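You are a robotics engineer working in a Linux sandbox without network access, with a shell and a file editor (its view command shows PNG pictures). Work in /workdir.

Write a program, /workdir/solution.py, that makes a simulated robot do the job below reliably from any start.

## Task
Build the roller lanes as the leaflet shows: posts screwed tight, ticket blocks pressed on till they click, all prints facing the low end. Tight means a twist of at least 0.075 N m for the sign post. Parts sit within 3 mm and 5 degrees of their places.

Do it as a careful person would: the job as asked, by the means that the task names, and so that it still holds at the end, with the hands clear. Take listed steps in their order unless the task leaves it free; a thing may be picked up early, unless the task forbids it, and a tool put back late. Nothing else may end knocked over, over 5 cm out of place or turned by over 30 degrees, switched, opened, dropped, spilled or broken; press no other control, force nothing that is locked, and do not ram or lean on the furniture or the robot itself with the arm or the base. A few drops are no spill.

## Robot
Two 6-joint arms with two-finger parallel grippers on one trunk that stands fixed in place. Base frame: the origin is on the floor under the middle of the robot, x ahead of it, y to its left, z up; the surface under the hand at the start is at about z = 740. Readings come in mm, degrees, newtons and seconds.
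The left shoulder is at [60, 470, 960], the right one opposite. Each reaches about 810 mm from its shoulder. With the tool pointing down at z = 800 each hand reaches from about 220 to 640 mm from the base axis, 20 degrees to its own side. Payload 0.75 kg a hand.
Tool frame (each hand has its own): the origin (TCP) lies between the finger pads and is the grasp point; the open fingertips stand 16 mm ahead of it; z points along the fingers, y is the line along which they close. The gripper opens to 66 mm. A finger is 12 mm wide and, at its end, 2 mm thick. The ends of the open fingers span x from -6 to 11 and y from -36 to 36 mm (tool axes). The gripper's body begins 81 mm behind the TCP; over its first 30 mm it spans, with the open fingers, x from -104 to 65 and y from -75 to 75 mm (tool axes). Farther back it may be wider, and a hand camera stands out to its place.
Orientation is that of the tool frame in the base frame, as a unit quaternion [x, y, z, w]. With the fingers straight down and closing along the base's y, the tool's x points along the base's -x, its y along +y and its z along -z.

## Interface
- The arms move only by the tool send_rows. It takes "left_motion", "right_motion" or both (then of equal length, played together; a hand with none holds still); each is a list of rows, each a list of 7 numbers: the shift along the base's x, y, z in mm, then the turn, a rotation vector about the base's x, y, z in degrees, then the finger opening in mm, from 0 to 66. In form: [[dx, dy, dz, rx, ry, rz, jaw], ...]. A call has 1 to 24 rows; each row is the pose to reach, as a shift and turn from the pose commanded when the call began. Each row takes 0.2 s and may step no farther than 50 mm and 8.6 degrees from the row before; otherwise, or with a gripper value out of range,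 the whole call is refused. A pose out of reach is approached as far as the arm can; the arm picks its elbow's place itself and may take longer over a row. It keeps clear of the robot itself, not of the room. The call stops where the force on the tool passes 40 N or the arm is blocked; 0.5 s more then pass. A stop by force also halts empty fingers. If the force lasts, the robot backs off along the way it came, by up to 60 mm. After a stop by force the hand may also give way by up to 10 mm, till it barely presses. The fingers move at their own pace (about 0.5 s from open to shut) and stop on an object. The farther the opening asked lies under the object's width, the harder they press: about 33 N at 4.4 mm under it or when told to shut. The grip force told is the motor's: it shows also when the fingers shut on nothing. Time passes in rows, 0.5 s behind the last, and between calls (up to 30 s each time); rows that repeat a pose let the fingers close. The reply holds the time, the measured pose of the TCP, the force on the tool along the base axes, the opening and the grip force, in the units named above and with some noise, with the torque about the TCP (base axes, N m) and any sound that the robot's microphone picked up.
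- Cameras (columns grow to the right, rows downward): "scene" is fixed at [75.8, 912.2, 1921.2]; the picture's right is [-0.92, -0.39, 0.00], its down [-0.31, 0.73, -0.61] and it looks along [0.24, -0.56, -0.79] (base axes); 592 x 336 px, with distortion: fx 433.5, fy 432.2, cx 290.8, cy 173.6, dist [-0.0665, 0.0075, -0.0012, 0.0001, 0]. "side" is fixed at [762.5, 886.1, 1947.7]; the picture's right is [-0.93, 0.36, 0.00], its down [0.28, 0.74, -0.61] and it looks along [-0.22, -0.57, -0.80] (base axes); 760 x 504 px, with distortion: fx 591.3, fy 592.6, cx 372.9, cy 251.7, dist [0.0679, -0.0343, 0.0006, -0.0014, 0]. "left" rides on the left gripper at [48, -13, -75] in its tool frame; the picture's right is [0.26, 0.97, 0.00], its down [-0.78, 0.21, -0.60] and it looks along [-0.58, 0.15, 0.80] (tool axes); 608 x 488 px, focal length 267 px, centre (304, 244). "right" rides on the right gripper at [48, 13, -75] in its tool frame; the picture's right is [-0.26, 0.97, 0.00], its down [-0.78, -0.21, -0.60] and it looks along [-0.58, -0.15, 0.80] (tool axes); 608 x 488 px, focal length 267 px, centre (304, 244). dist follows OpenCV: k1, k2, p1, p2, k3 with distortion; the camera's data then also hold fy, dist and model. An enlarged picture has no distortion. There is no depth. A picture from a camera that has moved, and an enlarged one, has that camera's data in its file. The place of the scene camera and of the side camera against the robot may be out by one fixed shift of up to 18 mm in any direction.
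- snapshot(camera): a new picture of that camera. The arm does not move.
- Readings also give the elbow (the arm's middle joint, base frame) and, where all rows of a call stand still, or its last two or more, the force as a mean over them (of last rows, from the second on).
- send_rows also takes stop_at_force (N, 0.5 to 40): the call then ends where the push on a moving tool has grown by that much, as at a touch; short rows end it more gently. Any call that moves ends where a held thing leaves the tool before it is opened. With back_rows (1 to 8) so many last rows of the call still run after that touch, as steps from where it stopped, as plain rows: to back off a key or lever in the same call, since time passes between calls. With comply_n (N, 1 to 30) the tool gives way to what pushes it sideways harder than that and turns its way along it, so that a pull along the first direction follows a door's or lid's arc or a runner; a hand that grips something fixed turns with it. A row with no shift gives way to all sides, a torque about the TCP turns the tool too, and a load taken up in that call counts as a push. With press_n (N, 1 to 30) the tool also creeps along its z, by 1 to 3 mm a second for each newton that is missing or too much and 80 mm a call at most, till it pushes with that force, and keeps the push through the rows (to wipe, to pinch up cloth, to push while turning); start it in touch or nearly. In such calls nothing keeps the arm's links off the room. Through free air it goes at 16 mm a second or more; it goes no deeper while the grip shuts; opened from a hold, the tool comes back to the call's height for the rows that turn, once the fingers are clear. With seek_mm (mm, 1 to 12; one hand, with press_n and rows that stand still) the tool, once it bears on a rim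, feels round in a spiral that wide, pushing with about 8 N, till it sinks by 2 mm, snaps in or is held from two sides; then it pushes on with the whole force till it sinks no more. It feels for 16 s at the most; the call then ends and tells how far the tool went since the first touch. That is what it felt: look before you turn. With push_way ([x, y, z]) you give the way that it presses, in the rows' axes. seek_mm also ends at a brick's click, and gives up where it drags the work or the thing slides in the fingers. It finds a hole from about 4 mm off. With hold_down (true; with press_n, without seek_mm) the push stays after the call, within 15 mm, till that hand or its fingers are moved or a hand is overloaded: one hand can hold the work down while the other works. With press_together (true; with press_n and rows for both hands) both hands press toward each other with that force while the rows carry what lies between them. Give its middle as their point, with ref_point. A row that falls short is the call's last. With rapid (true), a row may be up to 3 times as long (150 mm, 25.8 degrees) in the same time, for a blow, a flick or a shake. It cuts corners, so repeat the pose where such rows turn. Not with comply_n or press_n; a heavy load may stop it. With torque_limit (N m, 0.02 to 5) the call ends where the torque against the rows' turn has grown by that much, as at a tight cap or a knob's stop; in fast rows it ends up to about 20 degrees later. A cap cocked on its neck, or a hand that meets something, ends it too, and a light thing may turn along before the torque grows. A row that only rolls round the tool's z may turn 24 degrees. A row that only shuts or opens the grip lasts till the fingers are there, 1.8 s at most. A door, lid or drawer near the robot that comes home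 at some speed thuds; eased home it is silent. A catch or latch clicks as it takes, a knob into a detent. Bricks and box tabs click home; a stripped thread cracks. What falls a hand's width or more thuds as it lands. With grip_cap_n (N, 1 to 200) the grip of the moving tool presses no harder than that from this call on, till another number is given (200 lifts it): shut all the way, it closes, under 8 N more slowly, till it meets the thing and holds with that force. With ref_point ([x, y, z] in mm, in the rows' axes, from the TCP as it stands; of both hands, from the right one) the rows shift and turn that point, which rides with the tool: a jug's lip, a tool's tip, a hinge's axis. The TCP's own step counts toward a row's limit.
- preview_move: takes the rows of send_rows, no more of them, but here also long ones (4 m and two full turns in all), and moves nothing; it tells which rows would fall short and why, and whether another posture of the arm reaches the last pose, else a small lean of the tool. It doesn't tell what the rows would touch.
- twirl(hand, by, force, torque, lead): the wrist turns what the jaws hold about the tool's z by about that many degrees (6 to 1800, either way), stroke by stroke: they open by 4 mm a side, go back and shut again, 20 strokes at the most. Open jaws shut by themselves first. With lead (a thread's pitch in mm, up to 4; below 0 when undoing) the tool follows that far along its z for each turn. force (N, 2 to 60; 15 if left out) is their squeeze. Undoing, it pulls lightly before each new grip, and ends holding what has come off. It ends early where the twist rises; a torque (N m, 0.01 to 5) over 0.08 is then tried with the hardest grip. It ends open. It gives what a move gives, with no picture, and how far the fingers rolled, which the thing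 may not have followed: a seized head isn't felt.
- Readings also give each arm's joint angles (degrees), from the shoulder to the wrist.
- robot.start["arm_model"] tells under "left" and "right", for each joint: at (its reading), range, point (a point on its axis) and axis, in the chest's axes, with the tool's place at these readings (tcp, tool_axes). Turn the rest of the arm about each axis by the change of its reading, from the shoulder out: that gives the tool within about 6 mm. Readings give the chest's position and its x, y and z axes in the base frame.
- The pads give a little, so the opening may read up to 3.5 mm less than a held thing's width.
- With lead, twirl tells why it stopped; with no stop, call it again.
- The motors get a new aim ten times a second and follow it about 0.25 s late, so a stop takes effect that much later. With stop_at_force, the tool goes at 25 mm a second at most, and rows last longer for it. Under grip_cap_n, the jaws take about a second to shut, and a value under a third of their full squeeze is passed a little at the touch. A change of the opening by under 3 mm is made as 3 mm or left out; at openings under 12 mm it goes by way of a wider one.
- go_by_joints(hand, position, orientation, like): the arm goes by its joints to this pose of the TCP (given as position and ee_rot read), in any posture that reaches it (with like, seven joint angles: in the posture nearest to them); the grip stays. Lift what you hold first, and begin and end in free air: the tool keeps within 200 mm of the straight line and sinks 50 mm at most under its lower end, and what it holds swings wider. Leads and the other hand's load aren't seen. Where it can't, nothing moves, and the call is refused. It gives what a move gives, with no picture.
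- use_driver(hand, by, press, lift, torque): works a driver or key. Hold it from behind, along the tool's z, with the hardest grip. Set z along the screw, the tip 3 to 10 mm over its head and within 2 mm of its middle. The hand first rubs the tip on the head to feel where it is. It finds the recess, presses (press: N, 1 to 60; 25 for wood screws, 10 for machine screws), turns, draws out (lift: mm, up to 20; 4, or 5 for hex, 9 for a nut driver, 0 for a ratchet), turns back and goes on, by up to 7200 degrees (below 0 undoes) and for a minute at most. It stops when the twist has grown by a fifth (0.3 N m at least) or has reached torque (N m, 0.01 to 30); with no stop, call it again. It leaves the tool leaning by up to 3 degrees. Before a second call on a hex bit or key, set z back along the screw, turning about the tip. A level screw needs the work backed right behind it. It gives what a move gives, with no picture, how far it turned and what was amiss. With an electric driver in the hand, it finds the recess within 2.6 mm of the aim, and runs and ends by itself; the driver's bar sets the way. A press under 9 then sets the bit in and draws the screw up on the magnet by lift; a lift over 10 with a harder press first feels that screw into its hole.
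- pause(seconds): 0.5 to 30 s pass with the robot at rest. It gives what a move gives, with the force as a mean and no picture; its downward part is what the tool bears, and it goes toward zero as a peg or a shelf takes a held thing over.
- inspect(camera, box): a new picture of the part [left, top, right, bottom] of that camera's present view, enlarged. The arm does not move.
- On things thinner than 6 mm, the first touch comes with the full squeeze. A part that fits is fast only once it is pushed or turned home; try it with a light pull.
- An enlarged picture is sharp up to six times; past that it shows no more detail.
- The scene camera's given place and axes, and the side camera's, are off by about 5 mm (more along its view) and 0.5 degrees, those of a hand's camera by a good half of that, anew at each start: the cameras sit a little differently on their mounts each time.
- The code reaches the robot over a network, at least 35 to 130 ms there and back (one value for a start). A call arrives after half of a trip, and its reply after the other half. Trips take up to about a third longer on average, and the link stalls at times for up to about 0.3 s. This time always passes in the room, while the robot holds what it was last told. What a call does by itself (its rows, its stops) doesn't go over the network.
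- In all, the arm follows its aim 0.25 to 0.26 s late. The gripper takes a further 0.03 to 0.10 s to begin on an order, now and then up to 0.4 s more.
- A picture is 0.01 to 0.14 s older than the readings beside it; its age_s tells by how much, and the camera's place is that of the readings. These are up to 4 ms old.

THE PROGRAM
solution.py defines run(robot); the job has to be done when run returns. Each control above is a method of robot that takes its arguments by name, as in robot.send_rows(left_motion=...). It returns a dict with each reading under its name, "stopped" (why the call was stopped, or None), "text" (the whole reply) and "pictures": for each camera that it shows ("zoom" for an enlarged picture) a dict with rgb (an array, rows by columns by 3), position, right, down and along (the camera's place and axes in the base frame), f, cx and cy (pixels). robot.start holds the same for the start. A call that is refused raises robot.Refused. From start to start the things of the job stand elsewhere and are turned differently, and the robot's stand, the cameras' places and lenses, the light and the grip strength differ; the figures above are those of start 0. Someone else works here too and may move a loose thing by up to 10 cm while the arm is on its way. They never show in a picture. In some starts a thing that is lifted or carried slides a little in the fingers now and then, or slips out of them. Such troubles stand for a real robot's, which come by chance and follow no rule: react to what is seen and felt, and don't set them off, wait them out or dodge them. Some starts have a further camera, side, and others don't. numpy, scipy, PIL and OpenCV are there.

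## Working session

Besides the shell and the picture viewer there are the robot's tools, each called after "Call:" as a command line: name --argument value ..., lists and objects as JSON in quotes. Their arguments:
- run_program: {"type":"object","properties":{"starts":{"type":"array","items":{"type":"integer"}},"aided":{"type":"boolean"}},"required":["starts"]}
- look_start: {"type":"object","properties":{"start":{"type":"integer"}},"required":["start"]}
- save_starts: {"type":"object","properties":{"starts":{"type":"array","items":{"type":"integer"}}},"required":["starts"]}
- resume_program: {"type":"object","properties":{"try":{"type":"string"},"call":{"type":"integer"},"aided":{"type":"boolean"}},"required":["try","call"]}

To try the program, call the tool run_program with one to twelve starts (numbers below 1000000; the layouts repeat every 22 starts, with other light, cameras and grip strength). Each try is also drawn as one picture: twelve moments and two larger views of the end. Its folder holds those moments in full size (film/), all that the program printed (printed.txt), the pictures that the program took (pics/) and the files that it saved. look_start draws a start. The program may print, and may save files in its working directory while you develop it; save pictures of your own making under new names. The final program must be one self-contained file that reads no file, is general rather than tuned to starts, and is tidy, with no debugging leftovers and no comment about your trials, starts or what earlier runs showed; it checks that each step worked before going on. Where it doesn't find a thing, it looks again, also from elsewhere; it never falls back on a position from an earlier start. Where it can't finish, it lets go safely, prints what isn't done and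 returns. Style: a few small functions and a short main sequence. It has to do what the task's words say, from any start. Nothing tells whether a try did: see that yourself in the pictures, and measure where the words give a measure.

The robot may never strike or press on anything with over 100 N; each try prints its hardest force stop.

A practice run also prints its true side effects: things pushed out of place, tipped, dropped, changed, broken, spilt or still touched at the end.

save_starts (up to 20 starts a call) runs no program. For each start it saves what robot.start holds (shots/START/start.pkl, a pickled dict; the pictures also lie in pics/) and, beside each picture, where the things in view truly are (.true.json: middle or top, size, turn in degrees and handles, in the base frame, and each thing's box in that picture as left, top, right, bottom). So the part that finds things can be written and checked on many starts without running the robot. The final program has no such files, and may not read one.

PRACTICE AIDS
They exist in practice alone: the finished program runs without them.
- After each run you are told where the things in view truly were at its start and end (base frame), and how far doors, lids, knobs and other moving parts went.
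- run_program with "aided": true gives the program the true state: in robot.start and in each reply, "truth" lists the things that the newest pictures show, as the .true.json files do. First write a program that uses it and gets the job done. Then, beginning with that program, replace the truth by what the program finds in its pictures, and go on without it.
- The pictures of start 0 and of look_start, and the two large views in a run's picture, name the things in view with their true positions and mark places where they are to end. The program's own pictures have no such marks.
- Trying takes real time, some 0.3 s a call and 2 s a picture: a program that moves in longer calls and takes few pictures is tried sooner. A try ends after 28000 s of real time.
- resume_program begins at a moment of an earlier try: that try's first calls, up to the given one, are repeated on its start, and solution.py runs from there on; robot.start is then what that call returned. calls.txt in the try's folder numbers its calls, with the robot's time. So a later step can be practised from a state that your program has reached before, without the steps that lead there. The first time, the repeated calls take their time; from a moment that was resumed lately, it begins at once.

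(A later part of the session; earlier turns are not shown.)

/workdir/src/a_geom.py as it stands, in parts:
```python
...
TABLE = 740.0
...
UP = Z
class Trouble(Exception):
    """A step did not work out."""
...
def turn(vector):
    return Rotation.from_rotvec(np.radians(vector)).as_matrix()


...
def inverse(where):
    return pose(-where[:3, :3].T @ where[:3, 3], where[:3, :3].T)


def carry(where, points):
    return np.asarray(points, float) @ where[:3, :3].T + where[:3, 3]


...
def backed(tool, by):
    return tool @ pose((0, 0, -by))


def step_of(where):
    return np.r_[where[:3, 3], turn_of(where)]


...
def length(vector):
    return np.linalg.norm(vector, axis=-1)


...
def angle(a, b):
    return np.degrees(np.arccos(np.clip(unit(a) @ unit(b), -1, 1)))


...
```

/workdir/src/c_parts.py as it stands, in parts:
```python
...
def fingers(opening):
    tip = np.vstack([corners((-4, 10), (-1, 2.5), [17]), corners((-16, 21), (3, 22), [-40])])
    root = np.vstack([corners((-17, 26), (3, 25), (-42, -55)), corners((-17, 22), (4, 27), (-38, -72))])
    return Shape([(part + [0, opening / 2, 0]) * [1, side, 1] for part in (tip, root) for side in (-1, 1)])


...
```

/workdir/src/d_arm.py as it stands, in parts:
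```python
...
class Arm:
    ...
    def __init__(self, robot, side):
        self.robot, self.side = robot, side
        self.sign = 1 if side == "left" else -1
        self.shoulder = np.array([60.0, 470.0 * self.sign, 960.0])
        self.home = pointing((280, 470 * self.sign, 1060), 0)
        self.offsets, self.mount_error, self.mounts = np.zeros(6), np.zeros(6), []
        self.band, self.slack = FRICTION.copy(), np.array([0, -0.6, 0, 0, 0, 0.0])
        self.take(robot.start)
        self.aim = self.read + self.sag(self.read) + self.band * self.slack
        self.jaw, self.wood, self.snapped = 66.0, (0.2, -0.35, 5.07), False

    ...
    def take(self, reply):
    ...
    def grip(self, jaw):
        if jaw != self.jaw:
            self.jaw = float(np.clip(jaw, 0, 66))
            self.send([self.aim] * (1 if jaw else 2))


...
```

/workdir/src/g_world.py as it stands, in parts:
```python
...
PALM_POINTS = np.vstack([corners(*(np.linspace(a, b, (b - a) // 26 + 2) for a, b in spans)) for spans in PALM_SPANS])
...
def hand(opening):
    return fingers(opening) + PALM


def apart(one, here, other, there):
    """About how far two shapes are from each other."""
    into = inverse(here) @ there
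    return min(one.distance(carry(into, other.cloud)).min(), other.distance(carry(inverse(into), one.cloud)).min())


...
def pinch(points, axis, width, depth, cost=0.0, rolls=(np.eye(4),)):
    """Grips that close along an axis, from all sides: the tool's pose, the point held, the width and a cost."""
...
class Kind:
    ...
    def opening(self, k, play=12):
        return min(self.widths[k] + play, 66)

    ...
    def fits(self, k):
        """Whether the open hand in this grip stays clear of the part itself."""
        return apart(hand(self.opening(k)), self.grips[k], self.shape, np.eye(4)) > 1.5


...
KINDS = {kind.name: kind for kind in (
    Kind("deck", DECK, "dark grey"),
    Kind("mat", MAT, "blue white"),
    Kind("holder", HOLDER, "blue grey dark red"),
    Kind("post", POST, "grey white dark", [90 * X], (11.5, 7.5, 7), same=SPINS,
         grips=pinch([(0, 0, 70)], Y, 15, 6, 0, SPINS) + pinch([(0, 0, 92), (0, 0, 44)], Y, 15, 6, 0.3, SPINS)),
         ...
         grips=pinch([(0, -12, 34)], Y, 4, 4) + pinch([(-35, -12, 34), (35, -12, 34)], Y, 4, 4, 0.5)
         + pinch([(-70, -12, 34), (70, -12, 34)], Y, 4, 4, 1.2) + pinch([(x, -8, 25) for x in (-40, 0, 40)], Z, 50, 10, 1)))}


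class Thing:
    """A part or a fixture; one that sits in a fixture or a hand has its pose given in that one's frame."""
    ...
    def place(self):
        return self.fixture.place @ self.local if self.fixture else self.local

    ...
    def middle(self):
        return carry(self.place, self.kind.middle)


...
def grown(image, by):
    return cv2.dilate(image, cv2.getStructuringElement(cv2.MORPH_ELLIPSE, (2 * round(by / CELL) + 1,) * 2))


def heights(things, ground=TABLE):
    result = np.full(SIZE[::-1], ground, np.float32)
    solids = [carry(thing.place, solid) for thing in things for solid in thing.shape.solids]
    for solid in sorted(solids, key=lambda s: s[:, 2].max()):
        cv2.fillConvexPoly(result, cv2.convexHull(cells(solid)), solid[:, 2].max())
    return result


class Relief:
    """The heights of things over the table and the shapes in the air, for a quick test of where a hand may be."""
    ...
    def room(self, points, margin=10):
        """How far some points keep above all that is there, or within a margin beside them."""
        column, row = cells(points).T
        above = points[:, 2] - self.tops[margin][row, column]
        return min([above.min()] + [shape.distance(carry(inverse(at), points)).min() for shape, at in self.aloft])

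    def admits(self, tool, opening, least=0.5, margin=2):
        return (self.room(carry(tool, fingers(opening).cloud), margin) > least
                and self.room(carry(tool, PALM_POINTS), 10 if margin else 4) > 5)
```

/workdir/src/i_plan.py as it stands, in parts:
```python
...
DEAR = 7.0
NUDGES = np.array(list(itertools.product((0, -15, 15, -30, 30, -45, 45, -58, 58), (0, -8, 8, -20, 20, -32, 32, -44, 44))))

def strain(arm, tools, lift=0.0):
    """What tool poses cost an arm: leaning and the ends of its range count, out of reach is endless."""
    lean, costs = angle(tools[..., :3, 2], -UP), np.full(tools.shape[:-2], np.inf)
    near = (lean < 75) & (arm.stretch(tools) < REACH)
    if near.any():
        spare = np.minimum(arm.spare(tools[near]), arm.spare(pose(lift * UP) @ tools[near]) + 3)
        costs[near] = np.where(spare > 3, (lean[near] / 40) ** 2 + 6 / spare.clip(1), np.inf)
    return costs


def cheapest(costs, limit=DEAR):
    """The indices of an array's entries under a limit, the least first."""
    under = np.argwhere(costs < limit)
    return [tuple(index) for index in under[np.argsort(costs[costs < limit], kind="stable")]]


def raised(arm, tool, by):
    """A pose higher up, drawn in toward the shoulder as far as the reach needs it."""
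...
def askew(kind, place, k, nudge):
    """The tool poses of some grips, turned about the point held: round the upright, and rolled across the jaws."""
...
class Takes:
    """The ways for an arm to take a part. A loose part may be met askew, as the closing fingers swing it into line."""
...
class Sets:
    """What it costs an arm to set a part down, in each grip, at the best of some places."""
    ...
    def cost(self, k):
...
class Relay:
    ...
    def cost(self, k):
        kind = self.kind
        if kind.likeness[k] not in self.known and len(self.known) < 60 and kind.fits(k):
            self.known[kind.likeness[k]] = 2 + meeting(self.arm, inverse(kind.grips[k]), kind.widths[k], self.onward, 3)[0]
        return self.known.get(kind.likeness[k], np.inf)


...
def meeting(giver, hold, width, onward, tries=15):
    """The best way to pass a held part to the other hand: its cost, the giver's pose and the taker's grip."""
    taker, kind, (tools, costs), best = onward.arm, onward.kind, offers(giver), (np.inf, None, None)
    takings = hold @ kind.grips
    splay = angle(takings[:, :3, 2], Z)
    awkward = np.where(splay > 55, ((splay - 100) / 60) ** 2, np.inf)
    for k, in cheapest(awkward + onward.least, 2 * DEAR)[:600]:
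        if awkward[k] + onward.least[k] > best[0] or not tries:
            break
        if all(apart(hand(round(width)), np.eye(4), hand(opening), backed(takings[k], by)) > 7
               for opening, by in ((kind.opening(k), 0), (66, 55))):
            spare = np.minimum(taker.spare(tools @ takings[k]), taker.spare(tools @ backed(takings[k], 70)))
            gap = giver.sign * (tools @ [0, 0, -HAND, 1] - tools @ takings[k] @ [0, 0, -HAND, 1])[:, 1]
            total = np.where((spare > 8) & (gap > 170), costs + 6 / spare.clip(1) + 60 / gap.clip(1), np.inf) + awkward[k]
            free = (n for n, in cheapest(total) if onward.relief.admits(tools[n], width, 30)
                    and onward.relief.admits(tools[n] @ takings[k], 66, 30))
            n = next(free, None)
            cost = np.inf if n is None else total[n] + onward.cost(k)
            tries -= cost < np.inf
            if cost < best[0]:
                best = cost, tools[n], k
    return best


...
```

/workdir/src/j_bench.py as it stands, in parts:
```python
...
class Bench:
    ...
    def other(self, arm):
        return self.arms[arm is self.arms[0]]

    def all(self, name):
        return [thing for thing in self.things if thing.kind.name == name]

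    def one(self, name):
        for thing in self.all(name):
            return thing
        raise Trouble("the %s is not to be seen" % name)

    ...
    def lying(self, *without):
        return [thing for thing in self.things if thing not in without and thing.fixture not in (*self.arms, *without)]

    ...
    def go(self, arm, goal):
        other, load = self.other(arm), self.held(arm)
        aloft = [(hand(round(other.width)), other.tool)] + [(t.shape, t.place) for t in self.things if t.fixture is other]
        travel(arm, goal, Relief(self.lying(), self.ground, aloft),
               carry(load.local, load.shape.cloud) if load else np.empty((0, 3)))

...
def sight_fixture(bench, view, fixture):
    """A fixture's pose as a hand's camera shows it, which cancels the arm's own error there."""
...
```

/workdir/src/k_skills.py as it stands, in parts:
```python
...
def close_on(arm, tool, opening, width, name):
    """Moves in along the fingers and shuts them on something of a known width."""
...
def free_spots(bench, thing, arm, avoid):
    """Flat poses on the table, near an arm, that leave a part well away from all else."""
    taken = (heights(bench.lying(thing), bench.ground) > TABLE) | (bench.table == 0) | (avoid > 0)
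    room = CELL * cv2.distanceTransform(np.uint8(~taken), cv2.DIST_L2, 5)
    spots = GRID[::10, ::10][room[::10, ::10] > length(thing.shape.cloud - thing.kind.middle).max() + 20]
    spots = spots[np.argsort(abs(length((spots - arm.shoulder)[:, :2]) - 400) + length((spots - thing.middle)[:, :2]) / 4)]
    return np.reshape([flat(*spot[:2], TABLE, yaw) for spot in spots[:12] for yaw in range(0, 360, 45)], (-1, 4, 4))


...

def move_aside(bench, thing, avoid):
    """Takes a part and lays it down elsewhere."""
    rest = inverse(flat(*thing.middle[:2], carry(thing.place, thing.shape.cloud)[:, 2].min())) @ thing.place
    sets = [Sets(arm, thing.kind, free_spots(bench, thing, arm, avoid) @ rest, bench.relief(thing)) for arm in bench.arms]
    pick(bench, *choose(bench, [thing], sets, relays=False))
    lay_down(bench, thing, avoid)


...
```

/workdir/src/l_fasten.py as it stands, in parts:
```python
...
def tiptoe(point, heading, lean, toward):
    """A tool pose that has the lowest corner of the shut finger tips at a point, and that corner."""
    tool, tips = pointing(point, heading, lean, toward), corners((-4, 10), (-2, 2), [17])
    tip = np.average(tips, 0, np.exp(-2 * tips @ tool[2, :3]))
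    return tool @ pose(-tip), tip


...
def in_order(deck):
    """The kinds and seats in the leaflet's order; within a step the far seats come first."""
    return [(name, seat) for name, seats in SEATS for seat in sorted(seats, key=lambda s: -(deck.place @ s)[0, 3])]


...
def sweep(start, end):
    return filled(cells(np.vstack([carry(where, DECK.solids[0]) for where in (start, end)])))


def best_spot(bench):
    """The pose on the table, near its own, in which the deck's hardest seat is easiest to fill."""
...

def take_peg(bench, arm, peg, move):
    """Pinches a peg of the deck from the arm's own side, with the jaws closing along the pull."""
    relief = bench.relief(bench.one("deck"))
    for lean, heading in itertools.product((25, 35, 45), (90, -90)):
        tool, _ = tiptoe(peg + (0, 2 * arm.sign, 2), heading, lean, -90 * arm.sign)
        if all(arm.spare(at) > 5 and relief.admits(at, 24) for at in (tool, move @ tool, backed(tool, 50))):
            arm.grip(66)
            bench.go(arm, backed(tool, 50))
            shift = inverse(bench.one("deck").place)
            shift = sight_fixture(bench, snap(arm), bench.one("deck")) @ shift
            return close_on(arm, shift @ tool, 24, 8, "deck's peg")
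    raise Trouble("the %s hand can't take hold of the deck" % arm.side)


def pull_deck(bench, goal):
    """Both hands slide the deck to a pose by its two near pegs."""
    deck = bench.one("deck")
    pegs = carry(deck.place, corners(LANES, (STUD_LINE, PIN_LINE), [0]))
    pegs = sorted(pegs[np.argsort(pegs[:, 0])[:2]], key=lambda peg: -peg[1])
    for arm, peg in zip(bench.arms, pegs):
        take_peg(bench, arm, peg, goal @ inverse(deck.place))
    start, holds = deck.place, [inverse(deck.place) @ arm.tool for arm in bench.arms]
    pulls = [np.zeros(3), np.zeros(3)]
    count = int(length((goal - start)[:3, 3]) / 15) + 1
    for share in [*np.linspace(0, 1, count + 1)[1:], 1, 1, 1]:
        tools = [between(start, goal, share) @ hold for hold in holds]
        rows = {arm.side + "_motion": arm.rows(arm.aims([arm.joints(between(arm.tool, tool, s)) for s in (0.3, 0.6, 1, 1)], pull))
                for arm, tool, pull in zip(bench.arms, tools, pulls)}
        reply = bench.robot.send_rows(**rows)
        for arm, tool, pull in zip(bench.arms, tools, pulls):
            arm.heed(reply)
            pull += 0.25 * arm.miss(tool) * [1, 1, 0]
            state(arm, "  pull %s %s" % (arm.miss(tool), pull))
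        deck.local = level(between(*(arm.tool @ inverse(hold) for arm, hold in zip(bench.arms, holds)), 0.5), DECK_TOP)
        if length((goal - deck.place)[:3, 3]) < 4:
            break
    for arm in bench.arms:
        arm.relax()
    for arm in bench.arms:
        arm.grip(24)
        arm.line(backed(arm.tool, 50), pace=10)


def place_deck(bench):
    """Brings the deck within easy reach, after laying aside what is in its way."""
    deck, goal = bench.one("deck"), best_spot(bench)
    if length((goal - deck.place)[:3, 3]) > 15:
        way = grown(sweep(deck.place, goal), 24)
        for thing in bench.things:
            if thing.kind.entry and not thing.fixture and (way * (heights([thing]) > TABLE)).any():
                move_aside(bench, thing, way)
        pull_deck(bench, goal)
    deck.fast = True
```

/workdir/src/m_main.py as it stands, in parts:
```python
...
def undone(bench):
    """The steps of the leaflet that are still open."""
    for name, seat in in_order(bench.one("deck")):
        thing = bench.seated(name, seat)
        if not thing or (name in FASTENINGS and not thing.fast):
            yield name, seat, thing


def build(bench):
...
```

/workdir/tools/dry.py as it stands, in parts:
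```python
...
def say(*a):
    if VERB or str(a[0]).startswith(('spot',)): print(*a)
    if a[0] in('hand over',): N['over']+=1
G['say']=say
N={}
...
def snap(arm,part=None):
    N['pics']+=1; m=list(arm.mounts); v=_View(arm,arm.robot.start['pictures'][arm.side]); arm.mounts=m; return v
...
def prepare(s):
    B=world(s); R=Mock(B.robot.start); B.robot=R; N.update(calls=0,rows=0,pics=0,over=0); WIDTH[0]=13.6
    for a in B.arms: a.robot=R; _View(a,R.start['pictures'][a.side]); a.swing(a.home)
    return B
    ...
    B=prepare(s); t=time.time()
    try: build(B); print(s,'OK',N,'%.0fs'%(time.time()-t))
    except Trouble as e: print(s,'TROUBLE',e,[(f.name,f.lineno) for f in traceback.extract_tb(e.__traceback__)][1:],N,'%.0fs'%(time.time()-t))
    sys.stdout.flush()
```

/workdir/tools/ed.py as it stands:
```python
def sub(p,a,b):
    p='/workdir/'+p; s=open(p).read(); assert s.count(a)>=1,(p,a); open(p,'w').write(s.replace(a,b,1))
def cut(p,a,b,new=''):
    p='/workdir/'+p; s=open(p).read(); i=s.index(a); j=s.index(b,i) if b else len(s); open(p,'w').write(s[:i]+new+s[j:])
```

View /workdir/tmp/m.jpg

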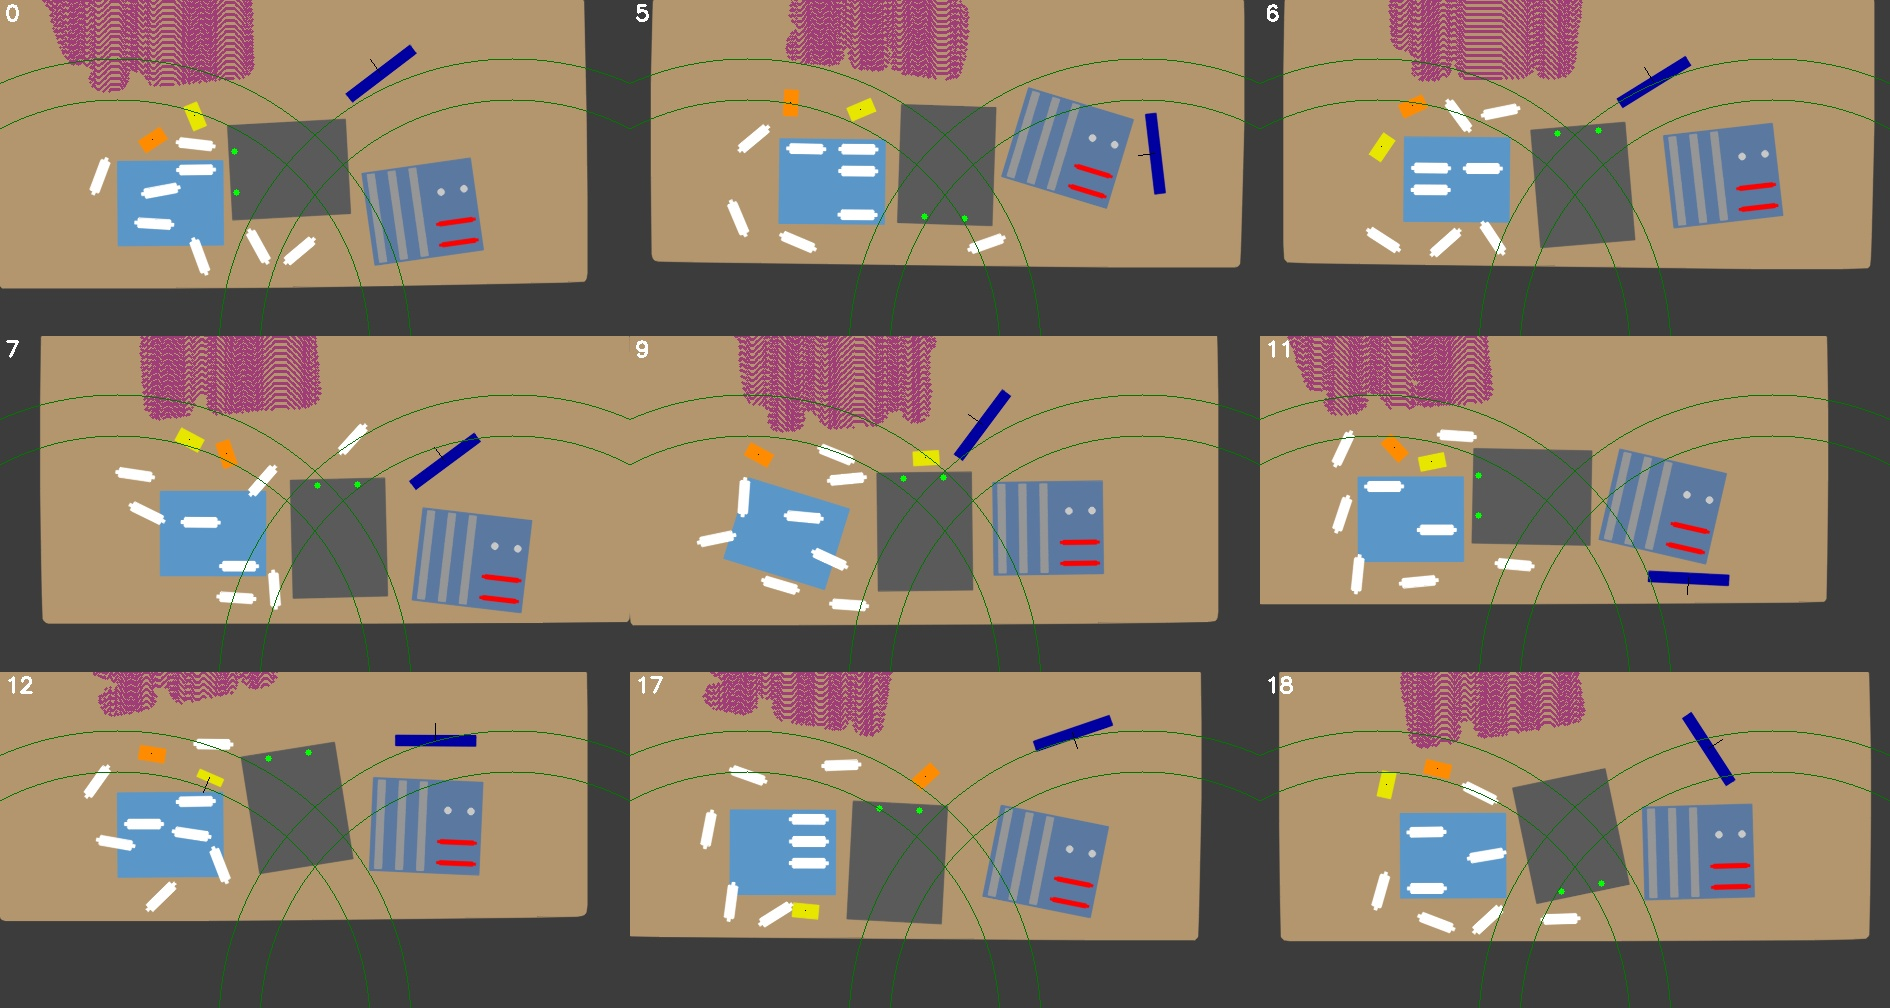

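```bash
cd /workdir/tools; (python3 t47.py 0 6 12 7 > ../tmp/a.txt & python3 t47.py 5 9 17 > ../tmp/b.txt; wait); cat ../tmp/a.txt ../tmp/b.txt | grep -v '^spot' | cut -c1-260
```

```text
0 the header is out of reach header deck [475.3   62.85   3.17] seat [  0. 126. 100.]
   set left 101 77 0.15832056489207105
   set right 0 0 None
   [ 725.82 -156.18  765.75] [ -0.45   0.11 127.32] r [914, 736]
      take left 0 0 []
      take right 11 0 []
6 the header is out of reach header deck [460.66 -17.56 -85.18] seat [  0. 126. 100.]
   set left 23 17 2.4286163039188047
   set right 12 10 3.210525659395776
   [ 705.65 -186.96  764.78] [ -0.15   0.13 121.81] r [921, 705]
      take left 0 0 []
      take right 434 0 []
12 the header is out of reach header deck [471.49  79.71 -80.92] seat [  0. 126. 100.]
   set left 50 30 1.0102311881960933
   set right 0 0 None
   [ 737.57 -286.3   766.04] [-0.21  0.22 89.61] r [1015, 702]
      take left 0 0 []
      take right 550 10 [([0, 32], np.float64(4.8), [-70, -12, 34], np.int64(4), 32), ([0, -32], np.float64(4.9), [-70, -12, 34], np.int64(4), 32)]
7 the roller is out of reach roller deck [419.85 -55.92 -88.6 ] seat [-48. -60.  18.]
   set left 2880 384 0.316836619765685
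   set right 2880 384 0.2892693767995936
   [655.15 -88.82 750.79] [ -0.21   0.07 137.84] r [816, 707]
      take left 0 0 []
      take right 1963 0 []
5 the yellow block is out of reach yellow block deck [419.95   8.9   88.07] seat [ -48. -127.    0.]
   set left 0 0 None
   set right 88 7 1.6793465791508377
   [639.96 200.34 749.76] [ 78.82 -52.19 -52.04] r [640, 886]
      take left 4818 204 [([0, 0], np.float64(1.1), [-18, 0, 16], np.int64(32), 20), ([0, 0], np.float64(1.1), [-18, 0, 16], np.int64(32), 20)]
      take right 0 0 []
9 the yellow block is out of reach yellow block deck [435.6   49.13 -89.33] seat [ -48. -127.    0.]
   set left 158 68 0.16098607319920258
   set right 64 26 0.5792636529080004
   [610.28  46.   749.16] [ 71.12 -66.78 -66.83] r [695, 754]
      take left 1901 0 []
      take right 0 0 []
17 the orange block is out of reach orange block deck [447.61 114.75 -93.04] seat [  48. -127.    0.]
   set left 157 73 0.17722897541478008
   set right 72 36 0.4485553333427018
   [652.15  47.36 749.39] [43.84 98.9  99.06] r [728, 786]
      take left 412 0 []
      take right 0 0 []
```

```bash
cd /workdir/tools; cat > /tmp/e1.py <<'EOF'
from ed import *
# meeting: skip grips on the giver's own spot
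sub('src/i_plan.py','''    awkward = np.where(splay > 55, ((splay - 100) / 60) ** 2, np.inf)
''','''    elsewhere = length(carry(hold, kind.points) - (2.5, 0, 8)) > 14
    awkward = np.where(elsewhere & (splay > 55), ((splay - 100) / 60) ** 2, np.inf)
''')
sub('src/i_plan.py','''NUDGES = np.array(list(itertools.product((0, -15, 15, -30, 30, -45, 45, -58, 58), (0, -8, 8, -20, 20, -32, 32, -44, 44))))''',
'''NUDGES = np.array(list(itertools.product((0, -15, 15, -30, 30, -45, 45), (0, -8, 8, -20, 20, -32, 32, -44, 44, -54, 54))))''')
sub('src/i_plan.py','''    """What tool poses cost an arm: leaning and the ends of its range count, out of reach is endless."""''',
'''    """What tool poses cost an arm: leaning, the ends of its range and earlier mishaps count, out of reach is endless."""''')
sub('src/i_plan.py','''np.inf)
    return costs
''','''np.inf)
    for mishap in arm.mishaps:
        costs += 1.5 * (length((tools - mishap)[..., :3, 3]) < 90) * (abs(tools - mishap)[..., :3, :3].max((-2, -1)) < 0.3)
    return costs
''')
sub('src/d_arm.py','''        self.offsets, self.mount_error, self.mounts = np.zeros(6), np.zeros(6), []
''','''        self.offsets, self.mount_error, self.mounts, self.mishaps = np.zeros(6), np.zeros(6), [], []
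''')
sub('src/g_world.py','''         + pinch([(-70, -12, 34), (70, -12, 34)], Y, 4, 4, 1.2) + pinch([(x, -8, 25) for x in (-40, 0, 40)], Z, 50, 10, 1)))}''',
'''         + pinch([(-70, -12, 34), (70, -12, 34)], Y, 4, 4, 1.2) + pinch([(x, -8, 25) for x in (-40, 0, 40)], Z, 50, 10, 1)
         + pinch([(x, -12, 43) for x in (-50, 0, 50)], Y, 4, 6, 1.5)))}''')
cut('src/l_fasten.py','def take_peg','def pull_deck','''def take_peg(bench, arm, peg, move):
    """Pinches a peg of the deck, if possible with the jaws closing along the pull."""
    deck = bench.one("deck")
    relief, start = bench.relief(deck), deck.place
    tools = np.array([tiptoe(peg + turn(toward * UP) @ (-2, 0, 2), toward + flip, lean, toward)[0]
                      for toward in range(0, 360, 15) for flip in (0, 180) for lean in (15, 25, 35, 45)])
    for n, in cheapest(strain(arm, tools, 40) + strain(arm, move @ tools) + 2 * abs(tools[:, 1, 1])):
        if all(relief.admits(tool, 24) for tool in (tools[n], move @ tools[n], backed(tools[n], 50))):
            arm.grip(66)
            bench.go(arm, raised(arm, backed(tools[n], 50), 20))
            return close_on(arm, sight_fixture(bench, snap(arm), deck) @ inverse(start) @ tools[n], 24, 8, "deck's peg")
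    raise Trouble("the %s hand can't take hold of the deck" % arm.side)


''')
cut('src/l_fasten.py','def place_deck',None,'''def hemmed_in(bench, thing):
    """Whether a loose part would be hard to take once the unit stands."""
    deck = bench.one("deck")
    unit_parts = [Thing(KINDS[name], seat, deck) for name, seat in in_order(deck)[:-1]]
    relief = Relief(unit_parts + [other for other in bench.things if not other.kind.entry], bench.ground)
    takes = [Takes(arm, thing, relief, True) for arm in bench.arms]
    return not any(take.grip(n, k) for take in takes for n, k in cheapest(take.costs, 2.5))


def make_room(bench):
    """Brings the deck and the loose parts within easy reach, after laying aside what is in the deck's way."""
    deck, goal = bench.one("deck"), best_spot(bench)
    loose = [thing for thing in bench.things if thing.kind.entry and not thing.fixture]
    if length((goal - deck.place)[:3, 3]) > 15:
        way = grown(sweep(deck.place, goal), 24)
        for thing in loose:
            if (way * (heights([thing]) > TABLE)).any():
                move_aside(bench, thing, way)
        pull_deck(bench, goal)
    for thing in sorted(loose, key=lambda thing: thing.middle[0]):
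        if hemmed_in(bench, thing):
            move_aside(bench, thing)
    deck.fast = True
''')
sub('src/m_main.py','place_deck(bench)','make_room(bench)')
sub('src/k_skills.py','def move_aside(bench, thing, avoid):','def move_aside(bench, thing, avoid=0):')
sub('src/k_skills.py','''    taken = (heights(bench.lying(thing), bench.ground) > TABLE) | (bench.table == 0) | (avoid > 0)
''','''    near_deck = grown(heights(bench.all("deck")), 50) > TABLE
    taken = (heights(bench.lying(thing), bench.ground) > TABLE) | (bench.table == 0) | (avoid > 0) | near_deck
''')
EOF
python3 - < /tmp/e1.py
cat > dryall.sh <<'EOF'
#!/bin/bash
cd /workdir/tools
A=(); B=(); i=0; for s in ${@:-$(seq 0 19)}; do if ((i%2)); then B+=($s); else A+=($s); fi; i=$((i+1)); done
(OMP_NUM_THREADS=1 OPENBLAS_NUM_THREADS=1 timeout 560 python3 dry.py ${A[@]} > ../tmp/dry_a.txt 2>&1 & OMP_NUM_THREADS=1 OPENBLAS_NUM_THREADS=1 timeout 560 python3 dry.py ${B[@]} > ../tmp/dry_b.txt 2>&1; wait)
cat ../tmp/dry_a.txt ../tmp/dry_b.txt | grep -v '^spot' | cut -c1-220
EOF
chmod +x dryall.sh; python3 - <<'EOF'
from ed import *
sub('tools/dry.py',"    if a[0] in('hand over',): N['over']+=1","    if a[0] in('hand over',): N['over']+=1\n    if a[0]=='plan': N['plans']=N.get('plans','')+' '+a[1][0]+a[3]+('n' if a[5].any() else '')")
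sub('tools/dry.py',"N.update(calls=0,rows=0,pics=0,over=0)","N.update(calls=0,rows=0,pics=0,over=0,plans='')")
sub('tools/dry.py',"print(s,'OK',N,","print(s,'OK',*N.values(),")
sub('tools/dry.py',"[1:],N,'%.0fs'","[1:],*N.values(),'%.0fs'")
EOF
./dryall.sh
```

```text
0 OK 600 3647 91 5  r0.4 h9.0n p5.5 p4.5 r5.8 r2.8 r0.9 r1.4 r0.9 r0.9 r2.1 r0.7 r0.5 r0.6 r1.9 y3.8 o4.1 s1.6 s0.6 h5.4 15s
2 OK 531 2996 86 2  r4.1n p0.7 p1.7 r0.4 r0.4 r1.8 r2.2 r1.2 r1.5 r0.8 r1.3 r0.6 r0.9 r0.6 y3.6 o4.5 s0.3 s0.5 h1.7 12s
4 OK 508 3073 85 6  p1.9 p5.6 r0.5 r2.7 r4.9 r1.2 r1.1 r0.9 r0.6 r0.5 r0.6 r1.6 r1.6 y4.2 o3.6 s0.5 s1.1 h10.3 11s
6 OK 511 3021 85 4  h7.4n p1.7 p3.8 r0.4 r0.7 r4.7 r4.2 r1.2 r2.1 r0.8 r2.0 r0.7 r1.4 r2.1 y3.7 o3.8 s0.4 s0.6 h6.0 12s
8 OK 525 3098 85 5  p1.7 p0.7 r1.1 r0.4 r0.4 r1.4 r4.7 r1.1 r3.5 r0.7 r2.5 r0.7 r2.4 y3.6 o4.0 s0.4 s0.4 h8.4 16s
10 OK 599 3486 92 5  r1.4 r0.5 y4.0n p3.0 p5.6 r0.6 r3.3 r4.8 r1.2 r1.0 r0.9 r0.5 r0.8 r0.5 r0.5 r0.4 y5.1 o3.7 s0.6 s1.7 h6.5n 16s
12 OK 641 3735 99 4  y1.9n r0.4 o3.5n r7.0n h6.1n p5.0 p5.6 r0.7 r3.0 r5.5 r1.3 r1.2 r0.8 r0.5 r0.7 r0.6 r0.8 r1.4 y0.5 o3.6 s0.6 s1.8 h6.6n 19s
14 OK 503 3001 83 3  h3.8n p3.9 p1.6 r4.7 r1.1 r0.5 r1.3 r3.8 r0.8 r2.0 r0.6 r1.2 r1.7 r1.8 y4.0 o4.1 s0.7 s0.5 h3.6 10s
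16 OK 563 3349 89 2  o1.2n r0.4 p1.6 p3.8 r0.4 r0.7 r4.2 r1.6 r1.1 r1.0 r0.7 r0.8 r0.4 r3.5n r4.0n y4.9 o3.6 s0.4 s0.6 h5.7 14s
18 OK 548 3319 87 5  r0.4 p0.3 p0.4 r0.4 r0.6 r5.9 r1.3 r0.7 r0.9 r0.6 r0.7 r0.7 r2.2 r2.4 y5.0 o8.9 s1.0 s7.4 h2.2 13s
1 OK 541 3282 85 5  y3.0 p0.3 p0.3 r0.4 r0.3 r0.4 r0.8 r3.2 r4.1n r2.0 r4.4 r1.8 r4.4 r2.1 y5.8 o5.9n s0.5 s0.7 h1.1 19s
3 OK 517 3050 84 4  p1.9 p0.8 r3.4 r0.5 r0.4 r1.2 r2.2 r0.7 r1.6 r0.7 r1.1 r0.9 r2.2 y3.9 o3.7 s0.6 s0.5 h8.1 13s
5 TROUBLE the yellow block is out of reach [('build', 56), ('install', 207), ('choose', 172)] 384 2276 62 1  r0.4 p0.5 p0.3 r5.4 r1.1 r0.5 r0.8 r0.7 r0.5 r0.9 r0.4 r0.7 r2.0 r2.2 11s
7 TROUBLE the roller is out of reach [('build', 49), ('make_room', 209), ('move_aside', 157), ('choose', 172)] 2 23 0 0  3s
9 TROUBLE the yellow block is out of reach [('build', 49), ('make_room', 209), ('move_aside', 157), ('choose', 172)] 2 25 0 0  2s
11 OK 610 3819 88 6  r2.8 r0.5 p5.5 p5.5 r5.5 r2.9 r1.1 r1.3 r0.5 r0.8 r1.2 r1.0 r0.5 r0.6 r0.6 y3.8 o5.0 s2.9 s0.7 h5.5 15s
13 OK 489 2833 80 3  p1.5 p0.5 r1.6 r0.5 r0.4 r1.3 r4.8 r0.8 r2.6 r0.8 r1.4 r1.7 r2.9 y3.7 o3.6 s0.5 s0.5 h2.9 14s
15 OK 568 3445 91 8  p3.9 p1.7 r3.3 r0.8 r0.5 r2.1 r4.7 r2.1 r5.0 r1.3 r4.8 r0.8 r5.8n y4.6n o5.1n s0.6 s0.5 h6.7 21s
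17 OK 591 3598 93 7  o4.9 h4.5n p5.6 p3.9 r5.2 r5.1 r0.9 r1.0 r1.1 r1.1 r0.7 r0.4 r0.6 r0.4 r3.1 y5.6 o3.7 s2.9 s0.7 h6.3 17s
19 OK 626 3770 92 9  o4.8 y8.7 p1.0 p1.8 r0.4 r0.4 r0.9 r2.6 r5.2 r4.8 r4.9 r4.9 r4.3 r4.6 r5.2 y4.4 o3.5 s0.3 s0.4 h5.2n 26s
```

```bash
cd /workdir/tools; cat > t49.py <<'EOF'
from dry import *
for s in map(int,sys.argv[1:]):
    B=prepare(s)
    for t in B.things:
        if t.kind.entry and not t.fixture and hemmed_in(B,t):
            print(s,t.kind.name,t.middle,step_of(t.place)[3:],'r',[round(length((t.middle-a.shoulder)[:2])) for a in B.arms])
            for a in B.arms:
                rel=B.relief(t); T=Takes(a,t,rel,1); c=cheapest(T.costs,14); ok=[(n,k) for n,k in c[:3000] if T.grip(n,k)]
                print('      take',a.side,len(c),len(ok),[(T.nudges[n].tolist(),round(float(T.costs[n,k]),1),t.kind.points[k].tolist(),int(t.kind.widths[k]),round(angle(askew(t.kind,t.place,k,T.nudges[n])[:3,2],-UP))) for n,k in ok[:3]])
                if c and not ok:
                    for n,k in c[:400:50]:
                        tool=askew(t.kind,t.place,k,T.nudges[n]); op=min(t.kind.opening(k)+.6*abs(T.nudges[n][0]),66)
                        print('         ',T.nudges[n],t.kind.points[k],t.kind.widths[k],'lean %.0f'%angle(tool[:3,2],-UP),'fing %.1f'%rel.room(carry(tool,fingers(op).cloud),2),'palm %.1f'%rel.room(carry(tool,PALM_POINTS)),t.kind.fits(k),'apart %.1f'%apart(hand(op),tool,t.shape,t.place))
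EOF
python3 t49.py 7 9
```

```text
7 roller [655.15 -88.82 750.79] [ -0.21   0.07 137.84] r [816, 707]
      take left 0 0 []
      take right 1646 0 []
          [ 0 -8] [0 0 0] 22 lean 39 fing -7.9 palm 5.3 True apart 5.4
          [30  0] [0 0 0] 22 lean 42 fing -11.9 palm -2.1 True apart 7.0
          [ 15 -20] [0 0 0] 22 lean 45 fing -8.5 palm -2.9 True apart 6.2
          [-30  -8] [0 0 0] 22 lean 42 fing -11.7 palm 9.1 True apart 8.4
          [ 15 -20] [-22   0   0] 22 lean 45 fing -8.4 palm -3.1 True apart 6.7
          [-45  20] [0 0 0] 22 lean 40 fing -15.7 palm 5.2 True apart 7.3
          [-45   8] [0 0 0] 22 lean 39 fing -16.2 palm 1.1 True apart 5.7
          [  0 -44] [0 0 0] 22 lean 44 fing -5.6 palm 3.1 True apart 5.3
9 yellow block [610.28  46.   749.16] [ 71.12 -66.78 -66.83] r [695, 754]
      take left 1667 0 []
          [  0 -20] [-18   0  16] 32 lean 35 fing -13.1 palm 3.2 True apart 2.4
          [  0 -20] [ 0  0 16] 32 lean 44 fing -16.4 palm -11.5 True apart 2.7
          [15  0] [-18   4  16] 32 lean 40 fing -9.1 palm 9.1 True apart 6.3
          [15  0] [-18   4  16] 32 lean 50 fing -11.2 palm -8.0 True apart 6.3
          [15 32] [ 0  0 16] 32 lean 43 fing -25.9 palm -0.5 True apart 4.6
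          [-15  20] [-18   0  16] 32 lean 35 fing -14.8 palm 15.8 True apart 4.2
          [-30 -32] [-18  -4  16] 32 lean 32 fing -30.3 palm 15.1 True apart 2.6
          [45 20] [-18   0  16] 32 lean 35 fing -24.7 palm 8.7 True apart 1.1
      take right 0 0 []
9 header [688.85 -88.1  765.54] [ -0.49  -0.26 143.25] r [841, 736]
      take left 0 0 []
      take right 147 5 [([30, -32], 6.2, [50, -12, 43], 4, 43), ([45, -20], 6.4, [50, -12, 43], 4, 44), ([30, 32], 6.5, [50, -12, 43], 4, 43)]
```

```bash
cd /workdir/tools; cat > t50.py <<'EOF'
from dry import *
B=prepare(5)
try: build(B)
except Trouble as e: pass
name,seat,_=next(undone(B)); kind=KINDS[name]; t=B.one(name)
S=Sets(B.arms[1],kind,B.one('deck').place@seat@kind.same,B.relief())
ks=[k for k, in cheapest(S.least) if S.cost(k)<DEAR]
for k in ks: print('final',kind.points[k],kind.widths[k],'z',kind.grips[k][:3,2],'x',kind.grips[k][:3,0],'%.1f'%S.cost(k))
T=Takes(B.arms[0],t,B.relief(t),0); ok=[(n,k) for n,k in cheapest(T.costs) if T.grip(n,k)]
print(len(ok))
for n,k in ok[:30]:
    hold=inverse(kind.grips[k]); tk=hold@kind.grips[ks]
    print(kind.points[k],kind.widths[k],'z',kind.grips[k][:3,2],'%.1f'%T.costs[n,k],'splay',angle(tk[:,:3,2],Z).round(),'apart',np.array([apart(hand(int(kind.widths[k])),np.eye(4),hand(kind.opening(j)),x) for j,x in zip(ks,tk)]).round(),'%.1f'%meeting(B.arms[0],hold,kind.widths[k],S)[0])
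EOF
python3 t50.py | grep -v spot | cut -c1-200
```

```text
final [-9  0 24] 18 z [ 0.34 -0.   -0.94] x [ 0.94 -0.    0.34] 2.3
final [ 9  0 24] 18 z [ 0.5  -0.   -0.87] x [ 0.87 -0.    0.5 ] 1.7
final [ 9  0 24] 18 z [ 0.5   0.   -0.87] x [-0.87  0.   -0.5 ] 2.4
final [-9  0 24] 18 z [ 0.34  0.   -0.94] x [-0.94  0.   -0.34] 2.6
final [18  0 24] 18 z [ 0.5  -0.   -0.87] x [ 0.87 -0.    0.5 ] 1.9
final [18  0 24] 18 z [ 0.5   0.   -0.87] x [-0.87  0.   -0.5 ] 2.1
final [ 0  0 24] 18 z [ 0.34 -0.   -0.94] x [ 0.94 -0.    0.34] 2.4
31
[-18   0  16] 32 z [ 0.34 -0.94  0.  ] 1.1 splay [83. 80. 80. 83. 80. 80. 83.] apart [-6. -5. -5. -6.  1.  1. -6.] inf
[-18   0  16] 32 z [ 0.34 -0.94  0.  ] 1.1 splay [83. 80. 80. 83. 80. 80. 83.] apart [-6. -4. -5. -6.  2.  1. -6.] inf
[-18   0  16] 32 z [ 0.5  -0.87  0.  ] 1.2 splay [80. 76. 76. 80. 76. 76. 80.] apart [-6. -2. -2. -6.  3.  3. -4.] inf
[-18   0  16] 32 z [ 0.5  -0.87  0.  ] 1.2 splay [80. 76. 76. 80. 76. 76. 80.] apart [-6. -1. -2. -6.  3.  2. -4.] inf
[ 0  0 16] 32 z [ 0.5  -0.87  0.  ] 1.3 splay [80. 76. 76. 80. 76. 76. 80.] apart [-5. -7. -7. -5. -6. -6. -7.] inf
[ 0  0 16] 32 z [ 0.5  -0.87  0.  ] 1.3 splay [80. 76. 76. 80. 76. 76. 80.] apart [-5. -7. -7. -5. -6. -6. -7.] inf
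[ 0  0 16] 32 z [ 0.34 -0.94  0.  ] 1.5 splay [83. 80. 80. 83. 80. 80. 83.] apart [-5. -6. -6. -5. -6. -6. -5.] inf
[-18   4  16] 32 z [ 0.34 -0.94  0.  ] 1.5 splay [83. 80. 80. 83. 80. 80. 83.] apart [-5. -4. -4. -5.  1.  1. -4.] inf
[18  0 16] 32 z [ 0.5  -0.87  0.  ] 1.6 splay [80. 76. 76. 80. 76. 76. 80.] apart [-4. -7. -7. -4. -8. -7. -5.] inf
[-18   4  16] 32 z [ 0.34 -0.94  0.  ] 1.6 splay [83. 80. 80. 83. 80. 80. 83.] apart [-5. -4. -4. -5.  1.  1. -4.] inf
[18  0 16] 32 z [ 0.5  -0.87  0.  ] 1.6 splay [80. 76. 76. 80. 76. 76. 80.] apart [-4. -7. -7. -4. -8. -7. -5.] inf
[ 0  0 16] 32 z [ 0.34 -0.94  0.  ] 1.7 splay [83. 80. 80. 83. 80. 80. 83.] apart [-5. -6. -6. -5. -6. -6. -6.] inf
[-18   4  16] 32 z [ 0.5  -0.87  0.  ] 1.7 splay [80. 76. 76. 80. 76. 76. 80.] apart [-5. -2. -2. -5.  3.  4. -5.] inf
[-18   4  16] 32 z [ 0.5  -0.87  0.  ] 1.7 splay [80. 76. 76. 80. 76. 76. 80.] apart [-5. -1. -2. -5.  4.  5. -4.] inf
[ 0  4 16] 32 z [ 0.5  -0.87  0.  ] 1.8 splay [80. 76. 76. 80. 76. 76. 80.] apart [-4. -5. -6. -4. -5. -5. -6.] inf
[ 0  4 16] 32 z [ 0.5  -0.87  0.  ] 1.8 splay [80. 76. 76. 80. 76. 76. 80.] apart [-4. -5. -6. -4. -4. -4. -6.] inf
[ 0  4 16] 32 z [ 0.34 -0.94  0.  ] 1.9 splay [83. 80. 80. 83. 80. 80. 83.] apart [-5. -5. -5. -5. -4. -4. -3.] inf
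[18  4 16] 32 z [ 0.5  -0.87  0.  ] 2.0 splay [80. 76. 76. 80. 76. 76. 80.] apart [-4. -6. -6. -4. -6. -6. -5.] inf
[18  4 16] 32 z [ 0.5  -0.87  0.  ] 2.1 splay [80. 76. 76. 80. 76. 76. 80.] apart [-4. -6. -6. -4. -6. -5. -5.] inf
[ 0  4 16] 32 z [ 0.34 -0.94  0.  ] 2.1 splay [83. 80. 80. 83. 80. 80. 83.] apart [-5. -5. -5. -5. -4. -4. -4.] inf
[-18   4  16] 32 z [ 0.64 -0.77  0.  ] 2.1 splay [77. 71. 71. 77. 71. 71. 77.] apart [-5.  0.  0. -5.  5.  0. -2.] inf
[-18   4  16] 32 z [ 0.64 -0.77  0.  ] 2.1 splay [77. 71. 71. 77. 71. 71. 77.] apart [-5.  1.  0. -5.  0. -1. -2.] inf
[ 0  4 16] 32 z [ 0.64 -0.77  0.  ] 2.2 splay [77. 71. 71. 77. 71. 71. 77.] apart [-7. -5. -6. -7. -5. -5. -6.] inf
[ 0  4 16] 32 z [ 0.64 -0.77  0.  ] 2.2 splay [77. 71. 71. 77. 71. 71. 77.] apart [-7. -5. -6. -7. -4. -4. -6.] inf
[18  4 16] 32 z [ 0.64 -0.77  0.  ] 2.3 splay [77. 71. 71. 77. 71. 71. 77.] apart [-6. -9. -6. -6. -9. -7. -6.] inf
[18  4 16] 32 z [ 0.64 -0.77  0.  ] 2.3 splay [77. 71. 71. 77. 71. 71. 77.] apart [-6. -9. -6. -6. -9. -7. -6.] inf
[-18   4  16] 32 z [ 0.77 -0.64  0.  ] 2.7 splay [75. 67. 67. 75. 67. 67. 75.] apart [-4. -0. -3. -4. -0. -4.  1.] inf
[ 0  4 16] 32 z [ 0.77 -0.64  0.  ] 2.7 splay [75. 67. 67. 75. 67. 67. 75.] apart [-7. -5. -5. -7. -4. -4. -6.] inf
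[18  4 16] 32 z [ 0.77 -0.64  0.  ] 2.8 splay [75. 67. 67. 75. 67. 67. 75.] apart [-8. -9. -6. -8. -9. -7. -6.] inf
[ 0  3 16] 60 z [-0.   -0.87 -0.5 ] 3.3 splay [62. 64. 64. 62. 64. 64. 62.] apart [-15. -16. -15. -15. -16. -16. -16.] inf
```

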